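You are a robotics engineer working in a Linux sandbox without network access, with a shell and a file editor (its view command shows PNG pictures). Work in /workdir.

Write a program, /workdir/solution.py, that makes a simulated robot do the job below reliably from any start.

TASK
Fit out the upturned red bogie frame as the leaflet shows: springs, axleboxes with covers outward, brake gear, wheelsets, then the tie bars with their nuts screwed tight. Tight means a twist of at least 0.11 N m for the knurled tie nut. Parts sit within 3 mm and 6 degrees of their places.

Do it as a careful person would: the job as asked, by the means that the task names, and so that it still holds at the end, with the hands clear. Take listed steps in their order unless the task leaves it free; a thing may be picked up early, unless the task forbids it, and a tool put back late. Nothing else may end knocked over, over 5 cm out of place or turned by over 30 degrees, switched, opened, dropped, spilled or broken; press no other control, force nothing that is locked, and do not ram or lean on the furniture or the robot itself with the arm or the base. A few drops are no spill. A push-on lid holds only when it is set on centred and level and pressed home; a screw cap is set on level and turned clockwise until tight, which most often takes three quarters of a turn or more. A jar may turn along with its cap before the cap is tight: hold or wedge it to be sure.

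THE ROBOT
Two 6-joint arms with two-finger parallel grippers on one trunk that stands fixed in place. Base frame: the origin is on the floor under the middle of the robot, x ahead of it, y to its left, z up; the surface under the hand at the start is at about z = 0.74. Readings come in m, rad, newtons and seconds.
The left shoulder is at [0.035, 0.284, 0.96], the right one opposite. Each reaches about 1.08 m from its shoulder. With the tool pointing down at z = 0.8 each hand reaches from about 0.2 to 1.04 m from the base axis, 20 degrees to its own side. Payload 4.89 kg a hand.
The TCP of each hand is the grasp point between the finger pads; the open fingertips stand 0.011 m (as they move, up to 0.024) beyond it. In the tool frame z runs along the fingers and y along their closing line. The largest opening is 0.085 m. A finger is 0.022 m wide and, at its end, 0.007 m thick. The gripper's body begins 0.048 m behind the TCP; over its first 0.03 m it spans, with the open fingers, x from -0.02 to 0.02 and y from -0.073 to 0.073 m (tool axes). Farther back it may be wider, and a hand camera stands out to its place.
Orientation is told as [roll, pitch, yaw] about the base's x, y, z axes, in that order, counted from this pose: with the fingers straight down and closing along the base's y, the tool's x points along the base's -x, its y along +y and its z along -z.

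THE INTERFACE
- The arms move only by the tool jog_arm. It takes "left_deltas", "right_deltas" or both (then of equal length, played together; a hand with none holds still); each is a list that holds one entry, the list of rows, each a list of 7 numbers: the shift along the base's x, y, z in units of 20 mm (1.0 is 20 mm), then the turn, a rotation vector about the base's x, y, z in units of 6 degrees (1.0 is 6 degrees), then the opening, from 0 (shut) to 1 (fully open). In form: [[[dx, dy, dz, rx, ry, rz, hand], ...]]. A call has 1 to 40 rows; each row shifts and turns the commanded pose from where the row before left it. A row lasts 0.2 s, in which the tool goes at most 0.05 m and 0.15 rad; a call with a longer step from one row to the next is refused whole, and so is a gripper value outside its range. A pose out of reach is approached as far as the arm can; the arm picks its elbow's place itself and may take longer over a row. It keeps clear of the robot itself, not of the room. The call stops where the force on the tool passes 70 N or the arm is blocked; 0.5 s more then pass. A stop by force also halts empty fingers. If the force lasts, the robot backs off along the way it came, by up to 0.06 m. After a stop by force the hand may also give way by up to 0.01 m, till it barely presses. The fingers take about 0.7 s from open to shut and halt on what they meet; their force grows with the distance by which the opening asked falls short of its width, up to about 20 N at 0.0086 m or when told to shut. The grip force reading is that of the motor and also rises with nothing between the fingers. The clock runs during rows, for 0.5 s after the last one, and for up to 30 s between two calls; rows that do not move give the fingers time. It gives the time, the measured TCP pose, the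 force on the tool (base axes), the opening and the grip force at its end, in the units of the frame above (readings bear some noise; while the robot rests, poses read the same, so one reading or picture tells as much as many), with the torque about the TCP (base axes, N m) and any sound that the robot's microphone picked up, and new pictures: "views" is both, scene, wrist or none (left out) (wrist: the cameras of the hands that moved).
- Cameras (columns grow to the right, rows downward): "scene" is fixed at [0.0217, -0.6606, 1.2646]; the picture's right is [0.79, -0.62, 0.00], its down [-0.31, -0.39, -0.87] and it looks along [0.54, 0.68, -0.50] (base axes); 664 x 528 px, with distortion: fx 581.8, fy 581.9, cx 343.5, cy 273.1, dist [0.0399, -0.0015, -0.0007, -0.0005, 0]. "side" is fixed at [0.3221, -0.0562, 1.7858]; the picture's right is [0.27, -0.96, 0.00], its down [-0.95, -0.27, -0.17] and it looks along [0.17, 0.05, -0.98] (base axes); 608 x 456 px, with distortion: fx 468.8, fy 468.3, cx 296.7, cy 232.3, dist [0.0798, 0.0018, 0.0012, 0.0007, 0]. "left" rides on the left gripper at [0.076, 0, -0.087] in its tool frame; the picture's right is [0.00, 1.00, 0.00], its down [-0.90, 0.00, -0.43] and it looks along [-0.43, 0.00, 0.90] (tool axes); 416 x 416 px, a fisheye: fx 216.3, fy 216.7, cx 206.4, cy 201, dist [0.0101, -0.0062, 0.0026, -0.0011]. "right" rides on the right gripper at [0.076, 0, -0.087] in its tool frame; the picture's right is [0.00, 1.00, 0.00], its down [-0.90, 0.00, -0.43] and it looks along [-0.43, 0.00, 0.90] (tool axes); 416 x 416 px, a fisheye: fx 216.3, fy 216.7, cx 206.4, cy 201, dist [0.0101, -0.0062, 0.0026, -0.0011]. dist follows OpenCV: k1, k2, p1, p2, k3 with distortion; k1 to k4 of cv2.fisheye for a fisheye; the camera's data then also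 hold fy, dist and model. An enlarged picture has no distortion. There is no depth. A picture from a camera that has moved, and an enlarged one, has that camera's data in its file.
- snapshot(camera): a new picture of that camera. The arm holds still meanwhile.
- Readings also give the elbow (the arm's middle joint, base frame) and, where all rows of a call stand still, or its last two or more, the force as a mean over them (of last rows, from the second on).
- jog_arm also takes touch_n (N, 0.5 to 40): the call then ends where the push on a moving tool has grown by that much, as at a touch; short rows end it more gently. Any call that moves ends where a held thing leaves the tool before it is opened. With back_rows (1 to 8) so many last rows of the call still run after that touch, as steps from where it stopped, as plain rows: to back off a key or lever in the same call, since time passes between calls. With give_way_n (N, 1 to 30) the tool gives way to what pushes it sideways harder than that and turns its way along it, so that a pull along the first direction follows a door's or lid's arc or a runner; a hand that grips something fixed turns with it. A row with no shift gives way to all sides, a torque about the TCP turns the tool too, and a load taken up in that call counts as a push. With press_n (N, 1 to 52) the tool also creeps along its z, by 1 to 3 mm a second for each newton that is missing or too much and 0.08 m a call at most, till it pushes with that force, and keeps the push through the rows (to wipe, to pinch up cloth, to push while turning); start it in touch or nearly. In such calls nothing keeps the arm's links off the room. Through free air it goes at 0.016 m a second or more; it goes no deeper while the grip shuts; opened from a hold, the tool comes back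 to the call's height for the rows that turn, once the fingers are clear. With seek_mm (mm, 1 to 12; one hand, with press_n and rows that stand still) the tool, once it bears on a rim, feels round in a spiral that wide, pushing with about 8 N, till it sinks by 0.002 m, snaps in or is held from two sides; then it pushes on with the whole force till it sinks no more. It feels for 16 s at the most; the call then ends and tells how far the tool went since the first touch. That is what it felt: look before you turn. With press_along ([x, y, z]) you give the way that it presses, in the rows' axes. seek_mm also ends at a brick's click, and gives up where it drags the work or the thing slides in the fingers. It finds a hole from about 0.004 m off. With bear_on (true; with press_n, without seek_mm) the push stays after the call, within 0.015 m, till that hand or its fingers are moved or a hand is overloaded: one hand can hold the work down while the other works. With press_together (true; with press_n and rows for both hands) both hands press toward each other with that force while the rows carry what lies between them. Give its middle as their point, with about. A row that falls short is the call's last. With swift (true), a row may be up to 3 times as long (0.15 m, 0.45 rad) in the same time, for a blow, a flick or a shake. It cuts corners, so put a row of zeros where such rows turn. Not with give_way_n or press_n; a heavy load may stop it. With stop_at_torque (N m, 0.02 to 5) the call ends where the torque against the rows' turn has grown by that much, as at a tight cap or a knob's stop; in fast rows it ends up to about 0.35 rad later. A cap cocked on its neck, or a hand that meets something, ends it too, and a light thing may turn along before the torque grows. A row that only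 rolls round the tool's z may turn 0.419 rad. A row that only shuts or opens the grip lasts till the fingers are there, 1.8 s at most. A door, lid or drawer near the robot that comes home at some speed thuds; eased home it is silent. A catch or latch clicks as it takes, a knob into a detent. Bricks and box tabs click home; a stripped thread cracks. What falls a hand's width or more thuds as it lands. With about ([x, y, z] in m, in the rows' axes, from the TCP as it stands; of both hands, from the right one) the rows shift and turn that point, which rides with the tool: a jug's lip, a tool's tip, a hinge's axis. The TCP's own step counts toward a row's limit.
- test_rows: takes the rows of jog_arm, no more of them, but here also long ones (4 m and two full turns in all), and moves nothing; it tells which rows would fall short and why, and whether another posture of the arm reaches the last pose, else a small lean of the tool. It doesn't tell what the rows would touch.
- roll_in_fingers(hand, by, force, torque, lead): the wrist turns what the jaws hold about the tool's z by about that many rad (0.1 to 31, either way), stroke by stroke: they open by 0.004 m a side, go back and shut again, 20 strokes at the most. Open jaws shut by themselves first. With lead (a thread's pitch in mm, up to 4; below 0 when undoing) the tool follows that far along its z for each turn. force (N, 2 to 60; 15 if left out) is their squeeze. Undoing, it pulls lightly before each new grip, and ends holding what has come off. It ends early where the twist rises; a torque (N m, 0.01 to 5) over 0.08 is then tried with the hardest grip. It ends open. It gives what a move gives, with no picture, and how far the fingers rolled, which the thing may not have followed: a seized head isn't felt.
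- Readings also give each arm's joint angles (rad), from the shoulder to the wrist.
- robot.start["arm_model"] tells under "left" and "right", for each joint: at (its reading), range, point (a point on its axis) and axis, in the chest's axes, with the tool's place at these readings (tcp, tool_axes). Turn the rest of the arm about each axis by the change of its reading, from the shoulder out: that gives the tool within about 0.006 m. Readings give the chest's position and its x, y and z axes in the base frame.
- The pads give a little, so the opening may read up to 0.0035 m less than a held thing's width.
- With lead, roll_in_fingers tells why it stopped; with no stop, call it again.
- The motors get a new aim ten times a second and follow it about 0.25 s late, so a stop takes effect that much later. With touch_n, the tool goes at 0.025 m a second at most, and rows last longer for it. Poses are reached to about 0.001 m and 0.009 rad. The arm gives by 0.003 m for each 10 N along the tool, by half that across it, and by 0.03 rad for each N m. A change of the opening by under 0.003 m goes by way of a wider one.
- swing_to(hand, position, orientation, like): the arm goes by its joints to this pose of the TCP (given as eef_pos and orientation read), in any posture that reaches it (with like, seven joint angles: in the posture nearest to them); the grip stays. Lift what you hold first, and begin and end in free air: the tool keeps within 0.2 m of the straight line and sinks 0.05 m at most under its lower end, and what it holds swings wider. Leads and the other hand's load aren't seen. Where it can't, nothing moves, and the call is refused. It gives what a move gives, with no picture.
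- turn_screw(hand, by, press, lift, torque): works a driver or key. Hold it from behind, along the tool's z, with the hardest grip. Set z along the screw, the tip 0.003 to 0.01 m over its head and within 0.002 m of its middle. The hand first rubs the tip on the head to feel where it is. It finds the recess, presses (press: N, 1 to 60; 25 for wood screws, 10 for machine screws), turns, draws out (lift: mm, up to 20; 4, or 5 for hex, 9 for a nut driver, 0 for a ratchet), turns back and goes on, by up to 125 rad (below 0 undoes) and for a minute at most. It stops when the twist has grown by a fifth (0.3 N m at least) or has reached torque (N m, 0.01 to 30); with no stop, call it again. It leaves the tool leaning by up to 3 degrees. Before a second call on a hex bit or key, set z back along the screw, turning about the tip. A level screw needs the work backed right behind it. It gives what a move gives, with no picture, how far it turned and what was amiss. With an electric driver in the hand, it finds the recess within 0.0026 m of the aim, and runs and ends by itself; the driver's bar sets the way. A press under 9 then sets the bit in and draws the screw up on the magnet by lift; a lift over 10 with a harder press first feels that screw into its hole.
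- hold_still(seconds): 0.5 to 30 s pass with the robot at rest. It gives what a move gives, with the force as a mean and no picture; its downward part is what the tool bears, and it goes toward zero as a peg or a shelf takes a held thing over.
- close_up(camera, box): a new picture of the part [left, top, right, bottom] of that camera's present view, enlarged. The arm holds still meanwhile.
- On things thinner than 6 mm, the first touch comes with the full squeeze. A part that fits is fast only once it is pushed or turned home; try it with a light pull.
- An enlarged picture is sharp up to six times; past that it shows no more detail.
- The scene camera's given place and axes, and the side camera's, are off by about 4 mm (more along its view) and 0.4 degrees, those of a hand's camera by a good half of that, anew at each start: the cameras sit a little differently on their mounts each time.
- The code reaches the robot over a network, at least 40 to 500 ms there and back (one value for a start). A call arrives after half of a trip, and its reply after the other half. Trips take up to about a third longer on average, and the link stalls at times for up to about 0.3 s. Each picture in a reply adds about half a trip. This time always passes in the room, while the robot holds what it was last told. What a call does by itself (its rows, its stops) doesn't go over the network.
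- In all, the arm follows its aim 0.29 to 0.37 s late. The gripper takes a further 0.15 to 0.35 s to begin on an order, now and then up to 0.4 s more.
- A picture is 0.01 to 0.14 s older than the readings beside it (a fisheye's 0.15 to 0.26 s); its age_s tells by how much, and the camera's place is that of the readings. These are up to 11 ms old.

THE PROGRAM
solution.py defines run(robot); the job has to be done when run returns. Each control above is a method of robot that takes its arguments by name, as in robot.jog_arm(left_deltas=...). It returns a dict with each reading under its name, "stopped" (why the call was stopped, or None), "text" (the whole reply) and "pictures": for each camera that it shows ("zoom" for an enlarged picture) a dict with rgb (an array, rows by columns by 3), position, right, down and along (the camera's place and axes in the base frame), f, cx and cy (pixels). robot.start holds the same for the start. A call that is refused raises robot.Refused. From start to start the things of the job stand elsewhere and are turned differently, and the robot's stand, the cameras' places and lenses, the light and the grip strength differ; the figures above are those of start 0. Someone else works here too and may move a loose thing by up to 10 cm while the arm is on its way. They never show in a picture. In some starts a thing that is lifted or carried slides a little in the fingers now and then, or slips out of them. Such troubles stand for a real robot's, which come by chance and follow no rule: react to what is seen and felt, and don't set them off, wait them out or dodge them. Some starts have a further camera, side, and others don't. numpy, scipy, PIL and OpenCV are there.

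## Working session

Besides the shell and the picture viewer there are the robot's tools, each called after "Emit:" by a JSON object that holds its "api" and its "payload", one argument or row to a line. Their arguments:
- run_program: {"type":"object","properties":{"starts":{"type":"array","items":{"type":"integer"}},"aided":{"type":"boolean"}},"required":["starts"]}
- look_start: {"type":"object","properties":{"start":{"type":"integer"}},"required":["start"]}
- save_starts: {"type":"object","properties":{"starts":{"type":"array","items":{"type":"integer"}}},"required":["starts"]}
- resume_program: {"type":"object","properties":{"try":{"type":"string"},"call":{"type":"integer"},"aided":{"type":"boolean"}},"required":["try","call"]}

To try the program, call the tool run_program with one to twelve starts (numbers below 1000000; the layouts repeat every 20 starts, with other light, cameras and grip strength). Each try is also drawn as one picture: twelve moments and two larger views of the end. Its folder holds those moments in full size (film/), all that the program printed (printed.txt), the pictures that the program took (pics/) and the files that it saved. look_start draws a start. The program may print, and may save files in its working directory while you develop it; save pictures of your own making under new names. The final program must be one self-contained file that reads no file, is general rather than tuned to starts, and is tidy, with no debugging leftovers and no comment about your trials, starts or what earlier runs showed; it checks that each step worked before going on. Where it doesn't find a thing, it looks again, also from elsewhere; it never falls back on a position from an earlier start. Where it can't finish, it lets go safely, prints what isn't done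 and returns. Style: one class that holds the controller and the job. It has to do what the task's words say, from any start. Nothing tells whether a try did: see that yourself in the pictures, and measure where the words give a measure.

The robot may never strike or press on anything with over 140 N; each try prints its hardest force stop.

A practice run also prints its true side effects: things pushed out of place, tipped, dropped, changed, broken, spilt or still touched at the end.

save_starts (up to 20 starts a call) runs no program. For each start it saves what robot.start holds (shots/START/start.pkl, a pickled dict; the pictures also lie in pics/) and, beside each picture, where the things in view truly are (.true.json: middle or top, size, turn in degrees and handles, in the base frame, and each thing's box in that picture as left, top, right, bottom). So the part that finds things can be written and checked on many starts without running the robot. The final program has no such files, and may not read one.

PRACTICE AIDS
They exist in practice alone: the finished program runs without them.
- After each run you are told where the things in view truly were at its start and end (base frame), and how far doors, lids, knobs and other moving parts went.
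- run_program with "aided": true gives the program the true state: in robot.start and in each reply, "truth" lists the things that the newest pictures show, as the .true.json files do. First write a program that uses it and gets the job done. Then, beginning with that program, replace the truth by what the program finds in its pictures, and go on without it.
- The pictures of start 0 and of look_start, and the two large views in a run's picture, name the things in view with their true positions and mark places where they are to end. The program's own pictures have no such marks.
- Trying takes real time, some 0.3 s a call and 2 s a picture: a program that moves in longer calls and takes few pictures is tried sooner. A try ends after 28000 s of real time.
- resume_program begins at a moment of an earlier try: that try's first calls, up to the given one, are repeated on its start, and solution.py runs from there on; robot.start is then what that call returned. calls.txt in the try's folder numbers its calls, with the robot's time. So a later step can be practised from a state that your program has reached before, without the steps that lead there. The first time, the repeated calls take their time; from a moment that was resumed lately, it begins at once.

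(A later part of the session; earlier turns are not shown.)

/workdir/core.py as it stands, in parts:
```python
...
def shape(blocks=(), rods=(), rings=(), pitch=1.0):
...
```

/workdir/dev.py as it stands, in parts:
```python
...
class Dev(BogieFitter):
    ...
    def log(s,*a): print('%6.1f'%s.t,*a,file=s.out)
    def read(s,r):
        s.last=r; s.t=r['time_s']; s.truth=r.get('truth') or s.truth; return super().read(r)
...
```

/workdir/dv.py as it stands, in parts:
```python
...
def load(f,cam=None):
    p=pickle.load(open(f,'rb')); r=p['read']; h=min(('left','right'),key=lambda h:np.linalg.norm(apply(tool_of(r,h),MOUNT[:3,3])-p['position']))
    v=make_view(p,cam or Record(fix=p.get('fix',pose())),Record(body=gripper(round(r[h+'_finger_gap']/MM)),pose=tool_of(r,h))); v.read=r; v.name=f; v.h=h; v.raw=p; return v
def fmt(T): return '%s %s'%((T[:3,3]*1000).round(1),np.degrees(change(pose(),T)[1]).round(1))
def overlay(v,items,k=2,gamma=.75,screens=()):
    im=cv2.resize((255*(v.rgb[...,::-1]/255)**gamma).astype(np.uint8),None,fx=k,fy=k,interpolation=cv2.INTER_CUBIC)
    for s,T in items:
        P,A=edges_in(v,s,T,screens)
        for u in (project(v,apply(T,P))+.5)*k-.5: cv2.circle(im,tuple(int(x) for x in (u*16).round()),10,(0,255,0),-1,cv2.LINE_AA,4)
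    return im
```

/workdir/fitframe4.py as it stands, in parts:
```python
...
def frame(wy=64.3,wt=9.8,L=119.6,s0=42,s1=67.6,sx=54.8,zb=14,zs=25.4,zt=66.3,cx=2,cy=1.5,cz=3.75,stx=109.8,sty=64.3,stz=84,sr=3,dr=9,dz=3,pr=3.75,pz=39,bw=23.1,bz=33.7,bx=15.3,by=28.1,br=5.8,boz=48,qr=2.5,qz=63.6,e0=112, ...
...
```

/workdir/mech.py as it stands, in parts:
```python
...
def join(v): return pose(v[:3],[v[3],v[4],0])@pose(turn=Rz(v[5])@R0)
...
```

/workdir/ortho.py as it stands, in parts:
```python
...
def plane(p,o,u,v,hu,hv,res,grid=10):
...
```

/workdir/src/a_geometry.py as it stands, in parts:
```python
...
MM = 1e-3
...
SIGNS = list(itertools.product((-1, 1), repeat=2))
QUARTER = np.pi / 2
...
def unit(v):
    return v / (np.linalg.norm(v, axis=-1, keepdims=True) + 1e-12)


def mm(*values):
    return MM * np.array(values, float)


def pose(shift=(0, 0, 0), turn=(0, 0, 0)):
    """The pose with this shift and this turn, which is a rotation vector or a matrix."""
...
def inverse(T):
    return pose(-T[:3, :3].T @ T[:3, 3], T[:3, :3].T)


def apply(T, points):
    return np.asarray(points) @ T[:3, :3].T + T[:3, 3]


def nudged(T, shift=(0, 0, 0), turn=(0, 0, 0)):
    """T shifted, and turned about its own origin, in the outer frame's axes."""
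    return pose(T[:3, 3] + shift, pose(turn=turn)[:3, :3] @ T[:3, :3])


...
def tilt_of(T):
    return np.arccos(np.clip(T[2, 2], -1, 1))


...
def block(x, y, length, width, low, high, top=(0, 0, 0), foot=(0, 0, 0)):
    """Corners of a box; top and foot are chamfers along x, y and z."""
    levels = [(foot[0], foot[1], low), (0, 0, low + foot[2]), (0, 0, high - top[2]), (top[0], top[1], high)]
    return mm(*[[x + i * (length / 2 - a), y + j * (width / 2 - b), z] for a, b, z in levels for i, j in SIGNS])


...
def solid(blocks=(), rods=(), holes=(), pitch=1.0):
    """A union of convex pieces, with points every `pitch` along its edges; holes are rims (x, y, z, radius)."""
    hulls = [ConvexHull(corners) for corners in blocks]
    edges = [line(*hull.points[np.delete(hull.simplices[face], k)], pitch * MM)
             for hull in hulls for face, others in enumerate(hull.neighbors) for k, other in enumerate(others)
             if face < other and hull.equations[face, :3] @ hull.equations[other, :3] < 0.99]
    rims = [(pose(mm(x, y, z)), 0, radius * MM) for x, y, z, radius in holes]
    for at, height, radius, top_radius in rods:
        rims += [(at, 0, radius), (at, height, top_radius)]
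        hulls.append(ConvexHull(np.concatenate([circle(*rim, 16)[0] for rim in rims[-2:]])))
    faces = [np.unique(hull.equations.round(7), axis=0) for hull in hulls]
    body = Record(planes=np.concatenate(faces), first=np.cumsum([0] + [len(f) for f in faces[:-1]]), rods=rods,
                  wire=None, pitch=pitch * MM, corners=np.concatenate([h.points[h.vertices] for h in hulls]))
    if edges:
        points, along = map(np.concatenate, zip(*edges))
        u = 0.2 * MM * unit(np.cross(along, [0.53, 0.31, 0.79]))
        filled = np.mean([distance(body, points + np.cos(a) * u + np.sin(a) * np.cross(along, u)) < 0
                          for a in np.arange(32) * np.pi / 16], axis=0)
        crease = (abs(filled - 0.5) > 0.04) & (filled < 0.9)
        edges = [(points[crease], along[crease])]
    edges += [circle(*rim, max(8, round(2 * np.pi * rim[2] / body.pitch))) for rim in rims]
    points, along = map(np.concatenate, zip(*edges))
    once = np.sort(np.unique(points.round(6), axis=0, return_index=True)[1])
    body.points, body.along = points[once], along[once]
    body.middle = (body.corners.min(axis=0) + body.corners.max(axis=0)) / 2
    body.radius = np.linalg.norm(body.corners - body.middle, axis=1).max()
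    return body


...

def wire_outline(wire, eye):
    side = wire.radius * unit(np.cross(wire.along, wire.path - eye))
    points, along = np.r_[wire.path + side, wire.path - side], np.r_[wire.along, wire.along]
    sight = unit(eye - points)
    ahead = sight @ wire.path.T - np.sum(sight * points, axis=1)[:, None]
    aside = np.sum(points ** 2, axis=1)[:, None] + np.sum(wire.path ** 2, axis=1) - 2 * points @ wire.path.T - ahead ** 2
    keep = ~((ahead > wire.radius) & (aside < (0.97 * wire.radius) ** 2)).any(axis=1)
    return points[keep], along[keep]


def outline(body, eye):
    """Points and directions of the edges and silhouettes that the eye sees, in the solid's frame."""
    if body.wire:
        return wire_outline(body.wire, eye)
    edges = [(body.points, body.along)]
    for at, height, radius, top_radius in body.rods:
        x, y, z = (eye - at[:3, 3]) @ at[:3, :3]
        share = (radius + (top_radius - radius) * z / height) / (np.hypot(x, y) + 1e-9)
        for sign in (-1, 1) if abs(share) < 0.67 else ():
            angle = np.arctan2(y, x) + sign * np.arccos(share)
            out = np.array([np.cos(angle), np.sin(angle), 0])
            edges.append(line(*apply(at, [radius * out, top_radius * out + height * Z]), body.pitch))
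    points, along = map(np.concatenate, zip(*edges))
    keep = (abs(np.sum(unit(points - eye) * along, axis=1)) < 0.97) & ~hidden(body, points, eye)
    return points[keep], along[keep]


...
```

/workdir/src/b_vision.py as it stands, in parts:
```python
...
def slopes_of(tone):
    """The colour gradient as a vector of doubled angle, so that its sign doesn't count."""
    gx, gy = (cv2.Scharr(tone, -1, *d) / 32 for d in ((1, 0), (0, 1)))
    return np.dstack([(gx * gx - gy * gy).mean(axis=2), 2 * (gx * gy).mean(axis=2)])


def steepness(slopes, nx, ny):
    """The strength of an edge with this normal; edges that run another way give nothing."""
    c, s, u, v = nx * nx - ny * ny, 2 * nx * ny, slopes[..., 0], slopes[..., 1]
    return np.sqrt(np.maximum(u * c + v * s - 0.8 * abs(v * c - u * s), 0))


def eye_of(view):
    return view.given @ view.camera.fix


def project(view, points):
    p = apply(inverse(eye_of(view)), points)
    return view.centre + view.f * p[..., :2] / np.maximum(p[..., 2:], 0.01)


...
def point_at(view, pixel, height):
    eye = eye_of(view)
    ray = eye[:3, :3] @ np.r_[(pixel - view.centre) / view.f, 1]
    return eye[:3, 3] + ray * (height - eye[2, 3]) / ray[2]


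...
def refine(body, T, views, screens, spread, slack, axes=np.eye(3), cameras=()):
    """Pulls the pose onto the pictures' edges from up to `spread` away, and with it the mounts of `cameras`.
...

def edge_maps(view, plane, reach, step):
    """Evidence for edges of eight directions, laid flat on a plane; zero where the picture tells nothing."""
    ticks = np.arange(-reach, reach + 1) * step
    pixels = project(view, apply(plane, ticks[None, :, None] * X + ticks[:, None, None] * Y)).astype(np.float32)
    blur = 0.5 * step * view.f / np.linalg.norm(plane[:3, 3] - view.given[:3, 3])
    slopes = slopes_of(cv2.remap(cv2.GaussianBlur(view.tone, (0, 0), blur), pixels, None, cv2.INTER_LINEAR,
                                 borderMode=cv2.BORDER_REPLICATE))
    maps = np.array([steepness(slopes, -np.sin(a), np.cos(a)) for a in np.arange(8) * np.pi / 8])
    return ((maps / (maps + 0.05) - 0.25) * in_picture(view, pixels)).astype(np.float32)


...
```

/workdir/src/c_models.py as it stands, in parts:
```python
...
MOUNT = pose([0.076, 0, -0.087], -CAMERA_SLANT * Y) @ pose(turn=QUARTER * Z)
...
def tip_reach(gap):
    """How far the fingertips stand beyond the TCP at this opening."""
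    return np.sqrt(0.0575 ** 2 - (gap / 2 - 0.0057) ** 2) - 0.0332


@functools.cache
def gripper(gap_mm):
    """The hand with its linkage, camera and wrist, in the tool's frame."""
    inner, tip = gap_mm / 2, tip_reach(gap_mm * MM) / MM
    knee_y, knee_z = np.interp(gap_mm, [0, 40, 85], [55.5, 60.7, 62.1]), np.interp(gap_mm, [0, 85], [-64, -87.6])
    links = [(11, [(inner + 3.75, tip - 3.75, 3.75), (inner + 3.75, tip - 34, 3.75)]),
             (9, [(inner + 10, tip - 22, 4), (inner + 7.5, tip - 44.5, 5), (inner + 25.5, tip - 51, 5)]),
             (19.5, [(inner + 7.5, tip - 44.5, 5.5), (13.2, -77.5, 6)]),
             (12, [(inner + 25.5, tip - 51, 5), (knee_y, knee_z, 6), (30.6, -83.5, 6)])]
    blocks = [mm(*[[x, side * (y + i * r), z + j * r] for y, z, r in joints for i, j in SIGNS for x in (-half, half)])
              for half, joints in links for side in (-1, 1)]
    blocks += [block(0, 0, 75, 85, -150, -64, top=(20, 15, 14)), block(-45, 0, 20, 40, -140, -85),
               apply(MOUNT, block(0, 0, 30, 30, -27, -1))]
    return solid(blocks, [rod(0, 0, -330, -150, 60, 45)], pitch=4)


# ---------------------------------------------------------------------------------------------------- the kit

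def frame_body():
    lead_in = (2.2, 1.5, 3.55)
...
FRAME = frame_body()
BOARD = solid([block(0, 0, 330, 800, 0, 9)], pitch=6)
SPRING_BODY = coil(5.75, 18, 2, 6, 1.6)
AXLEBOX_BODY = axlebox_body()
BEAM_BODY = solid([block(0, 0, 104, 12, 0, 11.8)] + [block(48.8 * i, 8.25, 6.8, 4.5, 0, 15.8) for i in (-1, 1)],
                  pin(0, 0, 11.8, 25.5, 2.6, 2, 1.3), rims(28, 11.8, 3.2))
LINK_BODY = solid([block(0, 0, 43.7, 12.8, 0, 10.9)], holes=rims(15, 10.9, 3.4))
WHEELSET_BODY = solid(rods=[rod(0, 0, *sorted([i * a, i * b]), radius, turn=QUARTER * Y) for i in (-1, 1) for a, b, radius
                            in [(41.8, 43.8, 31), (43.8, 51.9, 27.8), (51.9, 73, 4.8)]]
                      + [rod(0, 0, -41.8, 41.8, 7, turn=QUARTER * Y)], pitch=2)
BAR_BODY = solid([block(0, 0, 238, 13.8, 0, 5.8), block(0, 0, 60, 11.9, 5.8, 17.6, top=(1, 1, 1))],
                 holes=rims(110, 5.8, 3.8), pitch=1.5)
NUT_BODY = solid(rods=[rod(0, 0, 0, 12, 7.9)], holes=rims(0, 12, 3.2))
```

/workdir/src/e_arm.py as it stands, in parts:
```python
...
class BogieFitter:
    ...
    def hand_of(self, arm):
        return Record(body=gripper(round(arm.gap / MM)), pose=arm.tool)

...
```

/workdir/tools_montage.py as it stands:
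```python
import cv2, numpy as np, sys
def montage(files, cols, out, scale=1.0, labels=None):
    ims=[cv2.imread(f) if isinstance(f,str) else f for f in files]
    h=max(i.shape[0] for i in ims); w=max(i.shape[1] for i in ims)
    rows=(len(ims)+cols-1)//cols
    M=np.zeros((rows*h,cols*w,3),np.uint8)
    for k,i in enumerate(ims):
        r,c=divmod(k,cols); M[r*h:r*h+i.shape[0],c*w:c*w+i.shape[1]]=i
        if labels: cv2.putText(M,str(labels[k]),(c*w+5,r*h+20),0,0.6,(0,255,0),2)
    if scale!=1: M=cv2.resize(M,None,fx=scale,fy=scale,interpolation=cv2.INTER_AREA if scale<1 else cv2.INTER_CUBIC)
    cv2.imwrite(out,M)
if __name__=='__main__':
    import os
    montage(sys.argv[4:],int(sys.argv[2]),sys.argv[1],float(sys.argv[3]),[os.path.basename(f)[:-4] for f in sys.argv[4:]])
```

View /workdir/tmp/a.png

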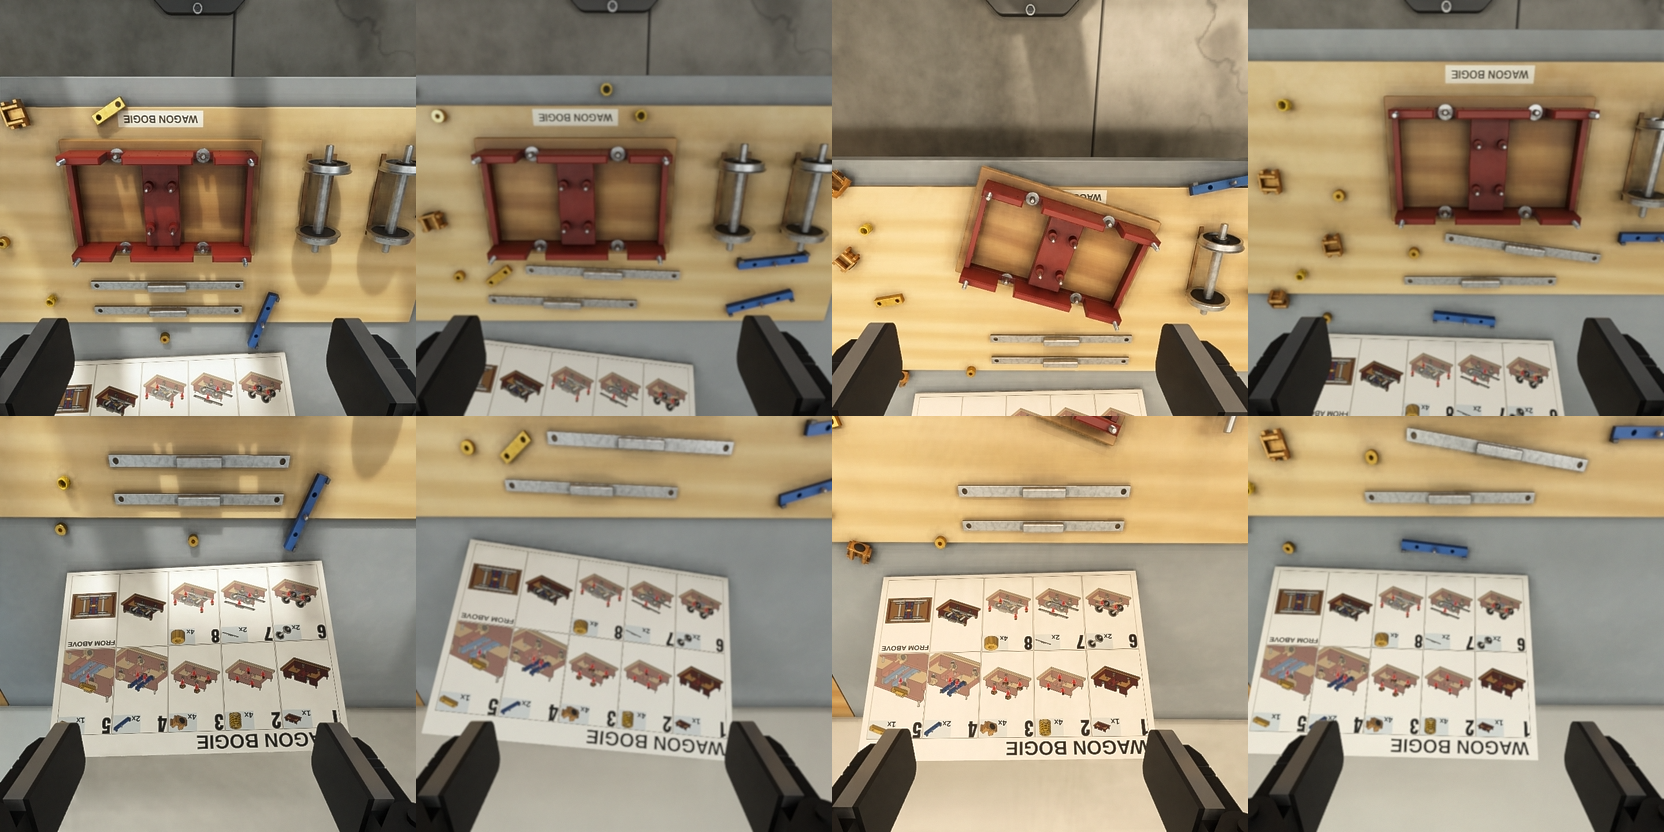

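```bash
cd /workdir && python3 -c "
import pickle
for s in (0,13):
    d=pickle.load(open(f'shots/{s}/start.pkl','rb')); print(d['arm_model']['right']); print([ (k,d[k]) for k in d if 'chest' in k])
print(d['arm_model']['left'])
"; cat > t3.py <<'E'
from dv import *
from scipy.optimize import least_squares
for s,px in((6,[(470,540),(728,578),(422,733),(733,758)]),(17,[(1276,566),(1528,575),(1538,760)]),(7,[(884,577),(1137,570),(860,761)])):
    v=load(glob.glob(f'runs/009_start{s}/*leaf.pkl')[0]); px=np.array(px,float)%416; P=[point_at(v,p,.742) for p in px[:2]]; u=unit(P[1]-P[0]); n=np.cross(u,Z); o=P[1] if s==17 else P[0]
    r=least_squares(lambda q:project(v,o+n*q[0]+Z*q[1])-px[2],[.1,.2]); print(np.round(P,3),np.linalg.norm(P[1]-P[0]),r.x,np.hypot(*r.x),np.degrees(np.arctan2(*r.x)))
E
python3 t3.py
```

```text
{'at': [0.00017, -0.16074, 0.0, 1.83207, 1.67168, 1.57027, -0.00017], 'range': [[-2.96706, 2.96706], [-1.65806, 1.95477], [0.0, 0.0], [0.03491, 2.86234], [-1.15192, 4.76475], [-2.96706, 2.96706], [-3.05433, 3.05433]], 'point': [[0.06, -0.42, 0.0], [0.06, -0.282, 0.0], [0.06, -0.282, 0.0], [-0.008, -0.413, 0.4195], [0.382, -0.413, 0.3802], [0.382, -0.286, 0.3802], [0.4821, -0.2859, 0.2802]], 'axis': [[0.0, 0.0, 1.0], [-0.0001, 1.0, 0.0], [0.0, 0.0, 0.0], [-0.0001, 1.0, 0.0], [0.0001, -1.0, 0.0], [-1.0, -0.0001, -0.0003], [0.0003, 0.0005, -1.0]], 'slides': [False, False, False, False, False, False, False], 'tcp': [0.4821, -0.2858, 0.1382], 'tool_axes': [[-1.0, -0.0002, -0.0003], [-0.0002, 1.0, 0.0005], [0.0003, 0.0005, -1.0]]}
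[('chest position', [-0.0001, 0.0001, 0.96]), ('chest axes', [[1.0, 0.0004, 0.0], [-0.0004, 1.0, 0.0], [0.0, 0.0, 1.0]])]
{'at': [-0.0651, 0.13875, 0.0, 1.76331, 1.90223, 1.57097, -0.06562], 'range': [[-2.96706, 2.96706], [-1.65806, 1.95477], [0.0, 0.0], [0.03491, 2.86234], [-1.15192, 4.76475], [-2.96706, 2.96706], [-3.05433, 3.05433]], 'point': [[0.06, -0.42, 0.0], [0.069, -0.2823, 0.0], [0.069, -0.2823, 0.0], [0.1191, -0.4168, 0.4209], [0.489, -0.441, 0.2934], [0.4973, -0.3143, 0.2934], [0.5971, -0.3208, 0.1934]], 'axis': [[0.0, 0.0, 1.0], [0.0651, 0.9979, 0.0], [0.0, 0.0, 0.0], [0.0651, 0.9979, 0.0], [-0.0651, -0.9979, 0.0], [-0.9979, 0.0651, -0.0001], [0.0001, -0.0001, -1.0]], 'slides': [False, False, False, False, False, False, False], 'tcp': [0.5971, -0.3208, 0.0514], 'tool_axes': [[-1.0, -0.0004, -0.0001], [-0.0004, 1.0, -0.0001], [0.0001, -0.0001, -1.0]]}
[('chest position', [0.0001, -0.0, 0.9602]), ('chest axes', [[1.0, 0.0004, 0.0], [-0.0004, 1.0, 0.0], [0.0, 0.0, 1.0]])]
{'at': [0.20351, 0.04311, 0.0, 1.6729, 1.71601, 1.5708, 0.20385], 'range': [[-2.96706, 2.96706], [-1.65806, 1.95477], [0.0, 0.0], [0.03491, 2.86234], [-1.15192, 4.76475], [-2.96706, 2.96706], [-3.05433, 3.05433]], 'point': [[0.06, 0.42, 0.0], [0.0321, 0.2848, 0.0], [0.0321, 0.2848, 0.0], [0.0765, 0.4094, 0.4246], [0.4564, 0.3311, 0.3679], [0.4307, 0.2067, 0.3679], [0.5287, 0.1865, 0.2679]], 'axis': [[0.0, 0.0, -1.0], [0.2021, 0.9794, 0.0], [0.0, 0.0, 0.0], [0.2021, 0.9794, 0.0], [-0.2021, -0.9794, 0.0], [0.9794, -0.2021, 0.0001], [-0.0001, 0.0001, 1.0]], 'slides': [False, False, False, False, False, False, False], 'tcp': [0.5287, 0.1864, 0.1259], 'tool_axes': [[-1.0, -0.0004, -0.0001], [-0.0004, 1.0, -0.0001], [0.0001, -0.0001, -1.0]]}
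[[ 0.801 -0.277  0.742]
 [ 0.864  0.141  0.742]] 0.4224729691223687 [0.15107366 0.25893791] 0.2997867458827893 30.2608185302013
[[ 0.792 -0.231  0.742]
 [ 0.808  0.187  0.742]] 0.4183545925851358 [0.15653301 0.25635433] 0.30036665115949374 31.408737349094316
[[ 0.928 -0.215  0.742]
 [ 0.915  0.211  0.742]] 0.42582871695001506 [0.15484153 0.25896001] 0.30172203977530426 30.876725904035116
```

```bash
cd /workdir && python3 - <<'E'
s=open('src/a_geometry.py').read()
s=s.replace('''    body = Record(planes=np.concatenate(faces), first=np.cumsum([0] + [len(f) for f in faces[:-1]]), rods=rods,
                  wire=None, pitch=pitch * MM, corners=np.concatenate([h.points[h.vertices] for h in hulls]))
''','''    pieces = [hull.points[hull.vertices] for hull in hulls]
    body = Record(planes=np.concatenate(faces), first=np.cumsum([0] + [len(f) for f in faces[:-1]]), rods=rods,
                  wire=None, pitch=pitch * MM, pieces=pieces, corners=np.concatenate(pieces))
''')
open('src/a_geometry.py','w').write(s)
s=open('src/b_vision.py').read()
a=s.index('def edge_maps(')
s=s[:a]+'''def covered(view, things, border=3):
    """The pixels that the things cover, and so many round them."""
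    mask = np.zeros(view.rgb.shape[:2], np.uint8)
    for thing in things:
        to_eye = inverse(eye_of(view)) @ thing.pose
        for piece in thing.body.pieces:
            p = apply(to_eye, piece)
            if p[:, 2].min() > 0.02:
                cv2.fillConvexPoly(mask, cv2.convexHull((view.centre + view.f * p[:, :2] / p[:, 2:]).astype(np.int32)), 1)
    return cv2.dilate(mask, np.ones((2 * border + 1,) * 2)) > 0


def yellowness(view):
    """About 0 for steel, above for brass and wood, below for blue."""
    _, green, blue = np.log(cv2.GaussianBlur(view.rgb.astype(np.float32), (0, 0), 1.5) + 6).transpose(2, 0, 1)
    return green - blue


def corners_in(view):
    """The pixels where edges of several directions meet, as they do on every part; the strongest first."""
    strength = cv2.GaussianBlur(np.sqrt(abs(cv2.cornerMinEigenVal(view.tone[..., 2].copy(), 15))), (0, 0), 4)
    rows, columns = np.nonzero((strength > 0.05) & (strength == cv2.dilate(strength, np.ones((15, 15)))))
    return np.c_[columns, rows][np.argsort(-strength[rows, columns])]


def edge_maps(view, plane, reach, step, blind):
    """Evidence for edges of eight directions, laid flat on a plane; zero where the picture tells nothing."""
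    ticks = np.arange(-reach, reach + 1) * step
    pixels = project(view, apply(plane, ticks[None, :, None] * X + ticks[:, None, None] * Y)).astype(np.float32)
    blur = 0.5 * step * view.f / np.linalg.norm(plane[:3, 3] - view.given[:3, 3])
    slopes = slopes_of(cv2.remap(cv2.GaussianBlur(view.tone, (0, 0), blur), pixels, None, cv2.INTER_LINEAR,
                                 borderMode=cv2.BORDER_REPLICATE))
    maps = np.array([steepness(slopes, -np.sin(a), np.cos(a)) for a in np.arange(8) * np.pi / 8])
    seen = cv2.remap(np.float32(~blind), pixels, None, cv2.INTER_NEAREST)
    return np.float32((maps / (maps + 0.05) - 0.25) * seen)


def sweep(body, ground, stances, views, screens, span, step):
    """Slides the solid over the ground plane in each stance; gives (score, pose) for each, the best first."""
    height = np.mean([apply(stance, body.middle)[2] for stance in stances])
    slide, margin = int(span / step), int(1.5 * body.radius / step)
    scores = np.zeros((len(stances), 2 * slide + 1, 2 * slide + 1))
    skip = max(1, round(1.5 * step / body.pitch))
    for view in views:
        maps = edge_maps(view, ground @ pose(height * Z), slide + margin, step, covered(view, [view.hand, *screens]))
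        windows = np.lib.stride_tricks.sliding_window_view(maps, scores.shape[1:], axis=(1, 2))
        eye = apply(inverse(ground), eye_of(view)[:3, 3])
        for score, stance in zip(scores, stances):
            points, along = outline(body, apply(inverse(stance), eye), skip)
            rays = apply(stance, [points, points + MM * along]) - eye
            spot, ahead = eye[:2] + rays[..., :2] * (height - eye[2]) / rays[..., 2:]
            direction = np.round(np.arctan2(*(ahead - spot).T[::-1]) * 8 / np.pi).astype(int) % 8
            column, row = np.clip(np.round(spot / step).astype(int) + margin, 0, 2 * margin).T
            score += windows[direction, row, column].sum(axis=0) * skip * body.pitch
    found = []
    for score, stance in zip(scores, stances):
        row, column = np.unravel_index(score.argmax(), score.shape)
        found.append((score.max(), ground @ pose(step * np.array([column - slide, row - slide, 0])) @ stance))
    return sorted(found, key=lambda entry: -entry[0])
'''
open('src/b_vision.py','w').write(s)
s=open('src/a_geometry.py').read()
s=s.replace('def wire_outline(wire, eye):','def wire_outline(wire, eye, skip):').replace('''np.r_[wire.path + side, wire.path - side], np.r_[wire.along, wire.along]''','''np.r_[wire.path + side, wire.path - side][::skip], np.r_[wire.along, wire.along][::skip]''')
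s=s.replace('def outline(body, eye):','def outline(body, eye, skip=1):').replace('wire_outline(body.wire, eye)','wire_outline(body.wire, eye, skip)')
s=s.replace('''    points, along = map(np.concatenate, zip(*edges))
    keep = (abs''','''    points, along = (np.concatenate(column)[::skip] for column in zip(*edges))
    keep = (abs''')
open('src/a_geometry.py','w').write(s)
E
cat >> src/c_models.py <<'E'
LEAFLET = solid([apply(pose(turn=np.pi / 6 * Y), block(1, 0, 2, 421, 1, 300))], pitch=6)
E
cat > src/d_kinds.py <<'E'


def spins(count, span=2 * np.pi):
    return [pose(turn=span * k / count * Z) for k in range(count)]


def stances(body, turns, yaws):
    """The poses in which the solid lies on the plane z = 0 after each of the turns, at each of the yaws."""
    rests = [pose(turn=turn) for turn in turns]
    return [yaw @ nudged(rest, -apply(rest, body.corners)[:, 2].min() * Z) for rest in rests for yaw in yaws]


def seats(x, y, z, heading=lambda i, j: 0):
    """The mirrored places of a kind of part in the frame; `heading` counts quarter turns."""
    return [pose(mm(x * i, y * j, z), heading(i, j) * QUARTER * Z) for i, j in SIGNS if (x or i > 0) and (y or j > 0)]


def hold(point, axis, width, depth, shifts=(0,)):
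    """A way to pinch a part: the tips go `depth` past the point, which may lie `shifts` off the pads' middle."""
    return Record(point=mm(*point), axis=axis, width=width * MM, depth=depth * MM, shifts=mm(*shifts))


def kind_of_part(name, body, colour, symmetry, yaws, step, tumbles, holds, places, gates):
    """`tumbles` turn it from upright onto its other sides; `gates` are the heights over a place where it enters."""
    headings = spins(yaws, np.pi if symmetry == 2 else 2 * np.pi)
    return Record(name=name, body=body, colour=colour, spins=spins(symmetry), round=symmetry > 2, step=step * MM,
                  upright=stances(body, [0 * X], headings), holds=holds, seats=places, gates=mm(*gates),
                  fallen=stances(body, QUARTER * np.array(tumbles), spins(max(yaws, 16))))


BRASS, BLUE, STEEL = (0.17, 9), (-9, -0.1), (-0.2, 0.27)
SPRING = kind_of_part("spring", SPRING_BODY, BRASS, 24, 4, 0.7, [X],
                      [hold((0, 0, 9), Y, 13.7, 4, (0, 3, -3, 6, -6))], seats(55, 64, 26), (44, 17))
AXLEBOX = kind_of_part("axlebox", AXLEBOX_BODY, BRASS, 1, 36, 1, [X, -X, Y, 2 * X],
                       [hold((0, 1.5, 10), Y, 23, 4), hold((0, 0, 9), X, 32, 4)],
                       seats(55, 64, 44, lambda i, j: 1 - j), (25,))
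BEAM = kind_of_part("brake beam", BEAM_BODY, BLUE, 1, 72, 1.5, [X, -X, 2 * X],
                    [hold((0, 0, 6), Y, 12, 4, (0, 14, -14)), hold((0, 0, 19), X, 5.2, 4, (0, 6, -6))],
                    seats(15, 0, 48, lambda i, j: -i), (19,))
LINK = kind_of_part("brake link", LINK_BODY, BRASS, 2, 24, 1, [X],
                    [hold((0, 0, 5.5), Y, 12.8, 3.3, (0, 6, -6)), hold((0, 0, 5.5), X, 43.7, 3.3, (0, 6, -6))],
                    seats(0, 0, 60), (17,))
WHEELSET = kind_of_part("wheelset", WHEELSET_BODY, STEEL, 2, 36, 3, [],
                        [hold((0, 0, 0), Y, 13.7, 10)], seats(55, 0, 59, lambda i, j: 1), (16,))
BAR = kind_of_part("tie bar", BAR_BODY, STEEL, 2, 90, 2.5, [X],
                   [hold((0, 0, 11.7), Y, 11.9, 4, (0, 12, -12)), hold((0, 0, 11.7), X, 60, 3.5, (0, 6, -6))],
                   seats(0, 64, 66.2), (21,))
NUT = kind_of_part("nut", NUT_BODY, BRASS, 24, 1, 0.7, [X],
                   [hold((0, 0, 6), Y, 15.3, 4, (0, 3, -3, 6, -6))], seats(110, 64, 72), (15,))
KINDS = [SPRING, AXLEBOX, BEAM, LINK, WHEELSET, BAR, NUT]

LEVEL_SLACK = np.r_[mm(10, 10, 0.3), 0.001, 0.001, 0.3]
TILTED_SLACK = np.r_[mm(5, 5, 3), 0.15, 0.15, 0.3]
E
cat > src/f_scene.py <<'E'

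    def things(self, but=None):
        return [thing for thing in (self.frame, self.leaflet, *self.fitted, *self.loose) if thing and thing is not but]

    def find_level(self, body, around, yaws, views, span, step):
        """The best match of a large solid that stands level near a point."""
        seeds = sweep(body, pose(around), [pose(turn=yaw * Z) for yaw in yaws], views, [], span, step)
        screens = [self.frame] if self.frame and body is not FRAME else []
        return max((refine(body, T, views, screens, 2 * step, np.r_[mm(50, 50, 1), 0.001, 0.001, 0.3])
                    for _, T in seeds[:3]), key=lambda match: match.gain)

    def grounds(self, point, body, span):
        """The planes that a part near the point may rest on, with their slack: level, or over the board's edge."""
        x, y, _ = apply(inverse(self.frame.pose), point)
        if abs(x) < 0.12 and abs(y) < 0.065:
            return [(self.frame.pose @ pose([x, y, 14 * MM]), LEVEL_SLACK)]
        size = BOARD.corners.max(axis=0)
        local = apply(inverse(self.board.pose), point) * [1, 1, 0]
        beyond = abs(local[:2]) - size[:2]
        levels = [size[2]] * int(beyond.max() < span) + [0] * int(beyond.max() > -span)
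        found = [(self.board.pose @ pose(local + level * Z), LEVEL_SLACK) for level in levels]
        for axis in np.nonzero((beyond > -span) & (beyond < body.radius + span))[0]:
            out = np.eye(3)[axis] * np.sign(local[axis])
            edge = local - beyond[axis] * out + size[2] * Z
            found += [(self.board.pose @ pose(edge, slope * np.cross(Z, out)) @ pose(beyond[axis] * out), TILTED_SLACK)
                      for slope in ((0.08, 0.25) if body.radius > 0.03 else (0.27, 0.5))]
        return found

    def identify(self, point, kinds, views, screens, span, fallen):
        """The part that best explains the pictures, with its middle within `span` of the point."""
        matches = []
        for kind in kinds:
            poses = kind.upright + kind.fallen * (fallen or kind.round)
            seeds = [(score, T, slack) for ground, slack in self.grounds(point, kind.body, span)
                     for score, T in sweep(kind.body, ground, poses, views, screens, span, kind.step)[:4]]
            for _, T, slack in sorted(seeds, key=lambda seed: -seed[0])[:7]:
                match = refine(kind.body, T, views, screens, kind.step, slack)
                match.kind, match.tilted = kind, slack is TILTED_SLACK
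                matches.append(match)
        self.matches=matches
        return max(matches, key=lambda match: match.gain * (1 - 0.06 * match.tilted))
E
cat > off.py <<'E'
from dev import *
from layouts import things as truths
class Fake: pass
def offline(run):
    m=Dev.__new__(Dev); m.out=sys.stdout; m.t=0; m.frame=m.board=m.leaflet=None; m.loose=[]; m.fitted=[]
    m.arms=[Record(name=n,side=s,camera=Record(fix=pose())) for n,s in(('right',-1),('left',1))]
    def views(k):
        V=[load(f) for f in sorted(glob.glob(f'{run}/v*{k}.pkl'))]
        for v in V: v.camera=m.arms[v.h=='left'].camera
        return V
    m.views=views; return m
def setup(s):
    m=offline(f'runs/009_start{s}'); f=f'tmp/setup{s}.pkl'
    if not os.path.exists(f):
        t=time.time(); F=m.find_level(FRAME,[.56,0,.749],np.arange(0,np.pi,.06),m.views('first'),.2,4*MM); print(s,'frame',fmt(F.pose),'q %.2f'%F.quality,'%.1fs'%(time.time()-t))
        t=time.time(); m.frame=F=refine(FRAME,F.pose,m.views('cal'),[],4*MM,np.r_[mm(20,20,3),.0001,.0001,.1],cameras=[a.camera for a in m.arms]); print('  cal',fmt(F.pose),'q %.2f'%F.quality,[fmt(a.camera.fix) for a in m.arms],'%.1fs'%(time.time()-t))
        c=F.pose[:3,3]-9*MM*Z; t=time.time()
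        B=m.find_level(BOARD,c+[.04,0,0],np.arange(-.3,.3,.015),m.views('tile'),.12,4*MM); L=m.find_level(LEAFLET,c+[.3,0,0],np.arange(-.6,.6,.03),m.views('leaf'),.2,6*MM)
        print('  board',fmt(B.pose),'q %.2f'%B.quality,'leaf',fmt(L.pose),'q %.2f'%L.quality,'%.1fs'%(time.time()-t))
        pickle.dump((F.pose,B.pose,L.pose,[a.camera.fix for a in m.arms]),open(f,'wb'))
    F,B,L,C=pickle.load(open(f,'rb')); m.frame,m.board,m.leaflet=Record(body=FRAME,pose=F),Record(body=BOARD,pose=B),Record(body=LEAFLET,pose=L)
    for a,c in zip(m.arms,C): a.camera.fix=c
    return m
def wrap(a,p=360): return (a+p/2)%p-p/2
def compare(r,tr):
    c=apply(r.pose,{'axlebox':mm(0,1.5,9.9)}.get(r.kind.name,r.body.middle)); t=min(tr,key=lambda t:np.linalg.norm(c-t['centre'])+('frame' in t['name']))
    o='%-10s q%.2f g%4.0f tilt %2.0f'%(r.kind.name,r.quality,r.gain*1e3,np.degrees(tilt_of(r.pose)))
    if np.linalg.norm(c-t['centre'])>.02: return o+' at %s'%(c*1e3).round()+('' if r.kind is NUT else ' ???')
    yaw=np.degrees(np.arctan2(r.pose[1,0],r.pose[0,0])); e=0 if r.kind.round else wrap(yaw-t['yaw']-{'axlebox':180,'brake beam':-90,'wheelset':90}.get(r.kind.name,0),360/len(r.kind.spins))
    d=(c-t['centre'])*1e3; bad=r.kind.name not in t['name'] or abs(e)>5 or abs(d[:2]).max()>1.5
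    return o+' true %2d e %s yaw %.0f'%(t['tilt'],d.round(1),e)+(' BAD '+t['name'] if bad else '')
E
cat > t4.py <<'E'
from off import *
for s in map(int,sys.argv[1:]): setup(s)
E
python3 t4.py 4 5 6 7 8 13 17
```

```text
Traceback (most recent call last):
  File "/workdir/t4.py", line 1, in <module>
    from off import *
  File "/workdir/off.py", line 1, in <module>
    from dev import *
  File "/workdir/dev.py", line 1, in <module>
    from dv import *
  File "/workdir/dv.py", line 4, in <module>
    for _f in sorted(glob.glob('/workdir/src/*.py')): exec(compile(open(_f).read(),_f,'exec'))
                                                           ~~~~~~~^^^^^^^^^^^^^^^^^^^^^^^^^^^
  File "/workdir/src/f_scene.py", line 2
    def things(self, but=None):
IndentationError: unexpected indent
```

```bash
cd /workdir && python3 - <<'E'
s=open('dv.py').read()
s=s.replace("for _f in sorted(glob.glob('/workdir/src/*.py')): exec(compile(open(_f).read(),_f,'exec'))","""SRC=''.join(open(_f).read() for _f in sorted(glob.glob('/workdir/src/*.py')))
import linecache; linecache.cache['SRC']=(len(SRC),None,SRC.splitlines(True),'SRC'); exec(compile(SRC,'SRC','exec'))""")
open('dv.py','w').write(s)
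E
python3 t4.py 4 5 6 7 8 13 17
```

```text
4 frame [606.4  48.1 750.5] [-0.   0.  90.1] q 0.65 1.7s
  cal [604.7  50.3 749.2] [-0.   0.  90.1] q 0.71 ['[ 0.5 -0.1  0.9] [0.2 0.2 0. ]', '[-1.6  0.   4.6] [ 0.1  0.2 -0.1]'] 1.9s
  board [650.2  50.4 738.6] [-0.1 -0.   0. ] q 0.72 leaf [901.3  54.4 746.2] [-0.   0.2  5. ] q 0.92 1.1s
5 frame [554.5 -51.3 749.9] [ 0.   0.  89.9] q 0.68 1.5s
  cal [555.4 -50.1 749.2] [ 0.  0. 90.] q 0.51 ['[0.2 0.2 0.5] [-0.1  0.1 -0. ]', '[ 1.   0.2 -2.4] [ 0.  -0.2 -0. ]'] 1.7s
  board [601.1 -50.4 738.5] [ 0.  -0.1  0. ] q 0.79 leaf [842.3 -61.4 745.8] [-0.   0.2  3.1] q 0.94 0.9s
6 frame [553.6 -51.2 747.9] [ 0.   0.  89.9] q 0.65 1.5s
  cal [555.6 -49.5 748.3] [ 0.   0.  89.9] q 0.55 ['[ 1.9 -0.5  0.1] [-0.2 -0.3 -0.2]', '[-2.7 -0.8  0. ] [-0.2  0.  -0.1]'] 1.9s
  board [601.6 -51.4 736. ] [ 0.  -0.2 -0. ] q 0.65 leaf [831.2 -69.3 744.6] [-0.1  0.2 -8.7] q 0.92 1.0s
7 frame [623.8  34.9 751.4] [-0.   0.  72.6] q 0.69 1.6s
  cal [622.4  34.4 749.2] [-0.   0.  72.7] q 0.73 ['[ 0.3 -1.2  0.7] [ 0.1 -0.1 -0.2]', '[0.2 1.4 2.4] [0.1 0.1 0.1]'] 2.0s
  board [701.8  50.7 736.9] [-0.  -0.1 -0. ] q 0.78 leaf [917.3  -5.2 745.5] [0.1 0.2 1.9] q 0.92 1.1s
8 frame [554.3  -0.4 747.7] [ 0.  0. 90.] q 0.71 1.6s
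  cal [554.1   0.7 748.6] [ 0.   0.  89.9] q 0.76 ['[ 0.5 -1.  -1.2] [-0.1  0.1  0.1]', '[-0.4 -0.2  3.8] [-0.1  0.1  0.2]'] 1.9s
  board [599.6   0.6 736.6] [ 0. -0. -0.] q 0.78 leaf [854.1  18.7 739.6] [0.  0.  1.7] q 0.00 0.9s
13 frame [626.2  42.6 751.4] [-0. -0. 87.] q 0.67 1.6s
  cal [625.6  43.8 749.1] [-0.  -0.  87.1] q 0.74 ['[ 0.7 -0.4  2.2] [ 0.1  0.  -0.1]', '[ 2.4 -1.1 -0.9] [-0.  -0.1  0. ]'] 2.1s
  board [701.3  51.  736.3] [-0.1 -0.2  0.1] q 0.88 leaf [962.1 138.8 746.2] [-0.1  0.2 -7.1] q 0.94 1.1s
17 frame [502.6  53.  747.5] [ 0.   0.1 89.8] q 0.66 1.6s
  cal [501.2  49.8 749.3] [ 0.   0.  89.5] q 0.40 ['[ 2.2 -0.1 -1.5] [-0.3 -0.4  0. ]', '[-1.6 -1.7 -1.2] [-0.3  0.3  0.3]'] 1.9s
  board [550.1  45.5 737.1] [ 0.1 -0.  -0.1] q 0.81 leaf [807.2 -16.2 740.3] [ 0.   0.  -3.4] q 0.00 0.9s
```

```bash
cd /workdir && cat > t5.py <<'E'
from off import *
for s in (5,6,17):
    m=offline(f'runs/009_start{s}'); F=m.find_level(FRAME,[.56,0,.749],np.arange(0,np.pi,.06),m.views('first'),.2,4*MM); V=m.views('cal')
    for it in range(3):
        F=refine(FRAME,F.pose,V,[],4*MM,np.r_[mm(20,20,3),.0001,.0001,.1],cameras=[a.camera for a in m.arms]); print(s,'  cal',fmt(F.pose),'q %.2f'%F.quality,[fmt(a.camera.fix) for a in m.arms])
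    print([round(refine(FRAME,F.pose,[v],[],.25*MM,np.ones(6)*1e-7).quality,2) for v in V])
ims=[]
for s in (4,8):
    m=setup(s); V=m.views('leaf'); c=m.frame.pose[:3,3]-9*MM*Z
    S=sweep(LEAFLET,pose(c+[.3,0,0]),[pose(turn=a*Z) for a in np.arange(-.6,.6,.03)],V,[],.2,6*MM)[:3]; print([(round(a,3),fmt(T)) for a,T in S])
    ims+=[overlay(V[0],[(LEAFLET,S[0][1])],1)]
V=m.views('tile'); B=pose([.5955,0.0005,.7396]); ims+=[overlay(V[i],[(BOARD,B)],2)[200:616,300:716] for i in(0,1)]
montage(ims,4,'tmp/a.png')
E
python3 t5.py
```

```text
5   cal [555.4 -50.1 749.2] [ 0.  0. 90.] q 0.51 ['[0.2 0.2 0.5] [-0.1  0.1 -0. ]', '[ 1.   0.2 -2.4] [ 0.  -0.2 -0. ]']
5   cal [555.4 -50.1 749.2] [ 0.  0. 90.] q 0.51 ['[0.2 0.2 0.5] [-0.1  0.1 -0. ]', '[ 1.   0.2 -2.4] [ 0.  -0.2 -0. ]']
5   cal [555.4 -50.1 749.2] [ 0.  0. 90.] q 0.51 ['[0.2 0.2 0.5] [-0.1  0.1 -0. ]', '[ 1.   0.2 -2.4] [ 0.  -0.2 -0. ]']
[np.float64(0.66), np.float64(0.73), np.float64(0.76), np.float64(0.78), np.float64(0.73), np.float64(0.0), np.float64(0.0), np.float64(0.0), np.float64(0.0), np.float64(0.0)]
6   cal [555.6 -49.5 748.3] [ 0.   0.  89.9] q 0.55 ['[ 1.9 -0.5  0.1] [-0.2 -0.3 -0.2]', '[-2.7 -0.8  0. ] [-0.2  0.  -0.1]']
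6   cal [555.4 -49.6 748.7] [ 0.   0.  89.9] q 0.63 ['[ 1.8  0.2 -0.8] [-0.2 -0.1 -0.2]', '[-2.4 -0.6 -0.3] [-0.2 -0.  -0.1]']
6   cal [555.4 -49.6 748.7] [ 0.   0.  89.9] q 0.63 ['[ 1.8  0.2 -0.7] [-0.2 -0.1 -0.2]', '[-2.4 -0.6 -0.3] [-0.2 -0.  -0.1]']
[np.float64(0.56), np.float64(0.64), np.float64(0.0), np.float64(0.52), np.float64(0.49), np.float64(0.66), np.float64(0.66), np.float64(0.72), np.float64(0.71), np.float64(0.68)]
17   cal [501.2  49.8 749.3] [ 0.   0.  89.5] q 0.40 ['[ 2.2 -0.1 -1.5] [-0.3 -0.4  0. ]', '[-1.6 -1.7 -1.2] [-0.3  0.3  0.3]']
17   cal [501.1  49.8 749.5] [ 0.   0.  89.6] q 0.38 ['[ 0.9 -0.9 -1. ] [-0.3 -0.2 -0.1]', '[-0.9 -0.8 -1.8] [-0.1  0.2  0.1]']
17   cal [505.8  50.3 747.8] [ 0.   0.1 90.2] q 0.32 ['[ 0.8 -2.6  0.5] [-0.6 -0.2 -0.2]', '[-0.3 -2.  -0.8] [-0.2  0.3 -0.1]']
[np.float64(0.14), np.float64(0.16), np.float64(0.22), np.float64(0.43), np.float64(0.61), np.float64(0.32), np.float64(0.2), np.float64(0.27), np.float64(0.19), np.float64(0.36)]
[(np.float64(0.494), '[904.7  50.3 740.2] [0.  0.  6.9]'), (np.float64(0.47), '[904.7  56.3 740.2] [0.  0.  5.2]'), (np.float64(0.432), '[910.7  56.3 740.2] [0.  0.  3.4]')]
[(np.float64(0.495), '[854.1  18.7 739.6] [0.  0.  1.7]'), (np.float64(0.442), '[842.1  12.7 739.6] [0.  0.  5.2]'), (np.float64(0.439), '[854.1  18.7 739.6] [0.  0.  3.4]')]
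```

View /workdir/tmp/a.png

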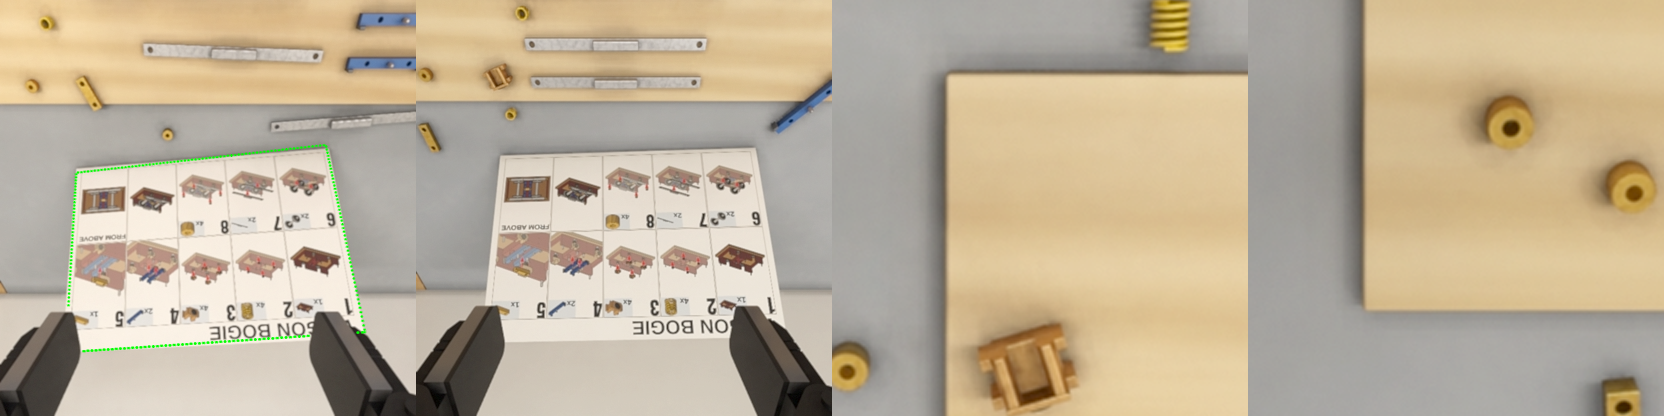

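```bash
cd /workdir && python3 - <<'E'
s=open('src/c_models.py').read()
a=s.index('@functools.cache'); b=s.index('# ---------------------------------------------------------------------------------------------------- the kit')
s=s[:a]+'''@functools.cache
def fingers(gap_mm):
    """The pads and their linkage in the tool's frame; each link is half a width and its joints (y, z, radius)."""
    inner, tip = gap_mm / 2, tip_reach(gap_mm * MM) / MM
    knee_y, knee_z = np.interp(gap_mm, [0, 40, 85], [55.5, 60.7, 62.1]), np.interp(gap_mm, [0, 85], [-64, -87.6])
    links = [(11, [(inner + 3.75, tip - 3.75, 3.75), (inner + 3.75, tip - 34, 3.75)]),
             (8, [(inner + 10, tip - 14, 4), (inner + 7.5, tip - 44.5, 5), (inner + 14, tip - 44.5, 4)]),
             (9, [(inner + 10, tip - 34, 4), (inner + 7.5, tip - 44.5, 5), (inner + 25.5, tip - 51, 5)]),
             (19.5, [(inner + 7.5, tip - 44.5, 5.5), (13.2, -77.5, 6)]),
             (12, [(inner + 25.5, tip - 51, 5), (knee_y, knee_z, 6), (30.6, -83.5, 6)])]
    return solid([mm(*[[x, side * (y + i * r), z + j * r] for y, z, r in joints for i, j in SIGNS for x in (-half, half)])
                  for half, joints in links for side in (-1, 1)], pitch=3)


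HOUSING = solid([block(0, 0, 75, 85, -150, -64, top=(20, 15, 14)), block(-45, 0, 20, 40, -140, -85),
                 apply(MOUNT, block(0, 0, 30, 30, -27, 0))], [rod(0, 0, -300, -150, 60, 45)], pitch=5)


'''+s[b:]
open('src/c_models.py','w').write(s)
E
sed -i 's/gripper(/fingers(/g' dv.py src/e_arm.py
cat > t5.py <<'E'
from off import *
rng=np.random.default_rng(0)
for s in (4,5,6,7,8,13,17):
    m=offline(f'runs/009_start{s}'); F0=m.find_level(FRAME,[.56,0,.749],np.arange(0,np.pi,.06),m.views('first'),.2,4*MM); V=m.views('cal'); o=[]
    for it in range(4):
        for a in m.arms: a.camera.fix=pose(rng.normal(size=3)*.0012*(it>0),rng.normal(size=3)*.002*(it>0))
        F=Record(pose=nudged(F0.pose,rng.normal(size=3)*.002*(it>0)))
        for sp in (8,2): F=refine(FRAME,F.pose,V,[],sp*MM,np.r_[mm(20,20,3),.0001,.0001,.1],cameras=[a.camera for a in m.arms])
        o.append(round(float(F.quality),2))
    print(s,o,fmt(F.pose),[fmt(a.camera.fix) for a in m.arms])
E
python3 t5.py
```

```text
4 [0.71, 0.71, 0.71, 0.71] [604.7  50.3 749.2] [-0.   0.  90.1] ['[ 0.5 -0.1  0.9] [0.2 0.2 0. ]', '[-1.6  0.   4.6] [ 0.1  0.2 -0.1]']
5 [0.69, 0.69, 0.69, 0.69] [555.7 -49.9 749.2] [ 0.   0.  89.9] ['[-0.2  0.5  0.4] [-0.   0.1  0.1]', '[ 3.4  0.4 -4.2] [ 0.  -0.   0.1]']
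6 [0.68, 0.68, 0.68, 0.68] [555.3 -49.6 748.9] [ 0.   0.  89.9] ['[ 0.8  0.5 -1.4] [-0.2  0.2  0. ]', '[-2.1 -0.5 -0.5] [-0.2 -0.1 -0.2]']
7 [0.73, 0.73, 0.73, 0.73] [622.4  34.4 749.2] [-0.   0.  72.7] ['[ 0.3 -1.2  0.7] [ 0.1 -0.1 -0.2]', '[0.2 1.4 2.4] [0.1 0.1 0.1]']
8 [0.72, 0.72, 0.72, 0.72] [554.3   0.8 749.1] [ 0.   0.  90.1] ['[ 0.2 -1.4 -1.5] [-0.3  0.1 -0. ]', '[-0.6  0.6  3.3] [-0.   0.1  0. ]']
13 [0.74, 0.74, 0.74, 0.74] [625.6  43.8 749.1] [-0.  -0.  87.1] ['[ 0.7 -0.4  2.2] [ 0.1  0.  -0.1]', '[ 2.4 -1.1 -0.9] [-0.  -0.1  0. ]']
17 [0.71, 0.71, 0.71, 0.71] [504.7  49.9 749.3] [ 0.   0.  89.9] ['[-3.8  0.2 -3.2] [-0.3  0.2 -0. ]', '[ 2.8 -1.4 -2.5] [-0.2  0.3  0.1]']
```

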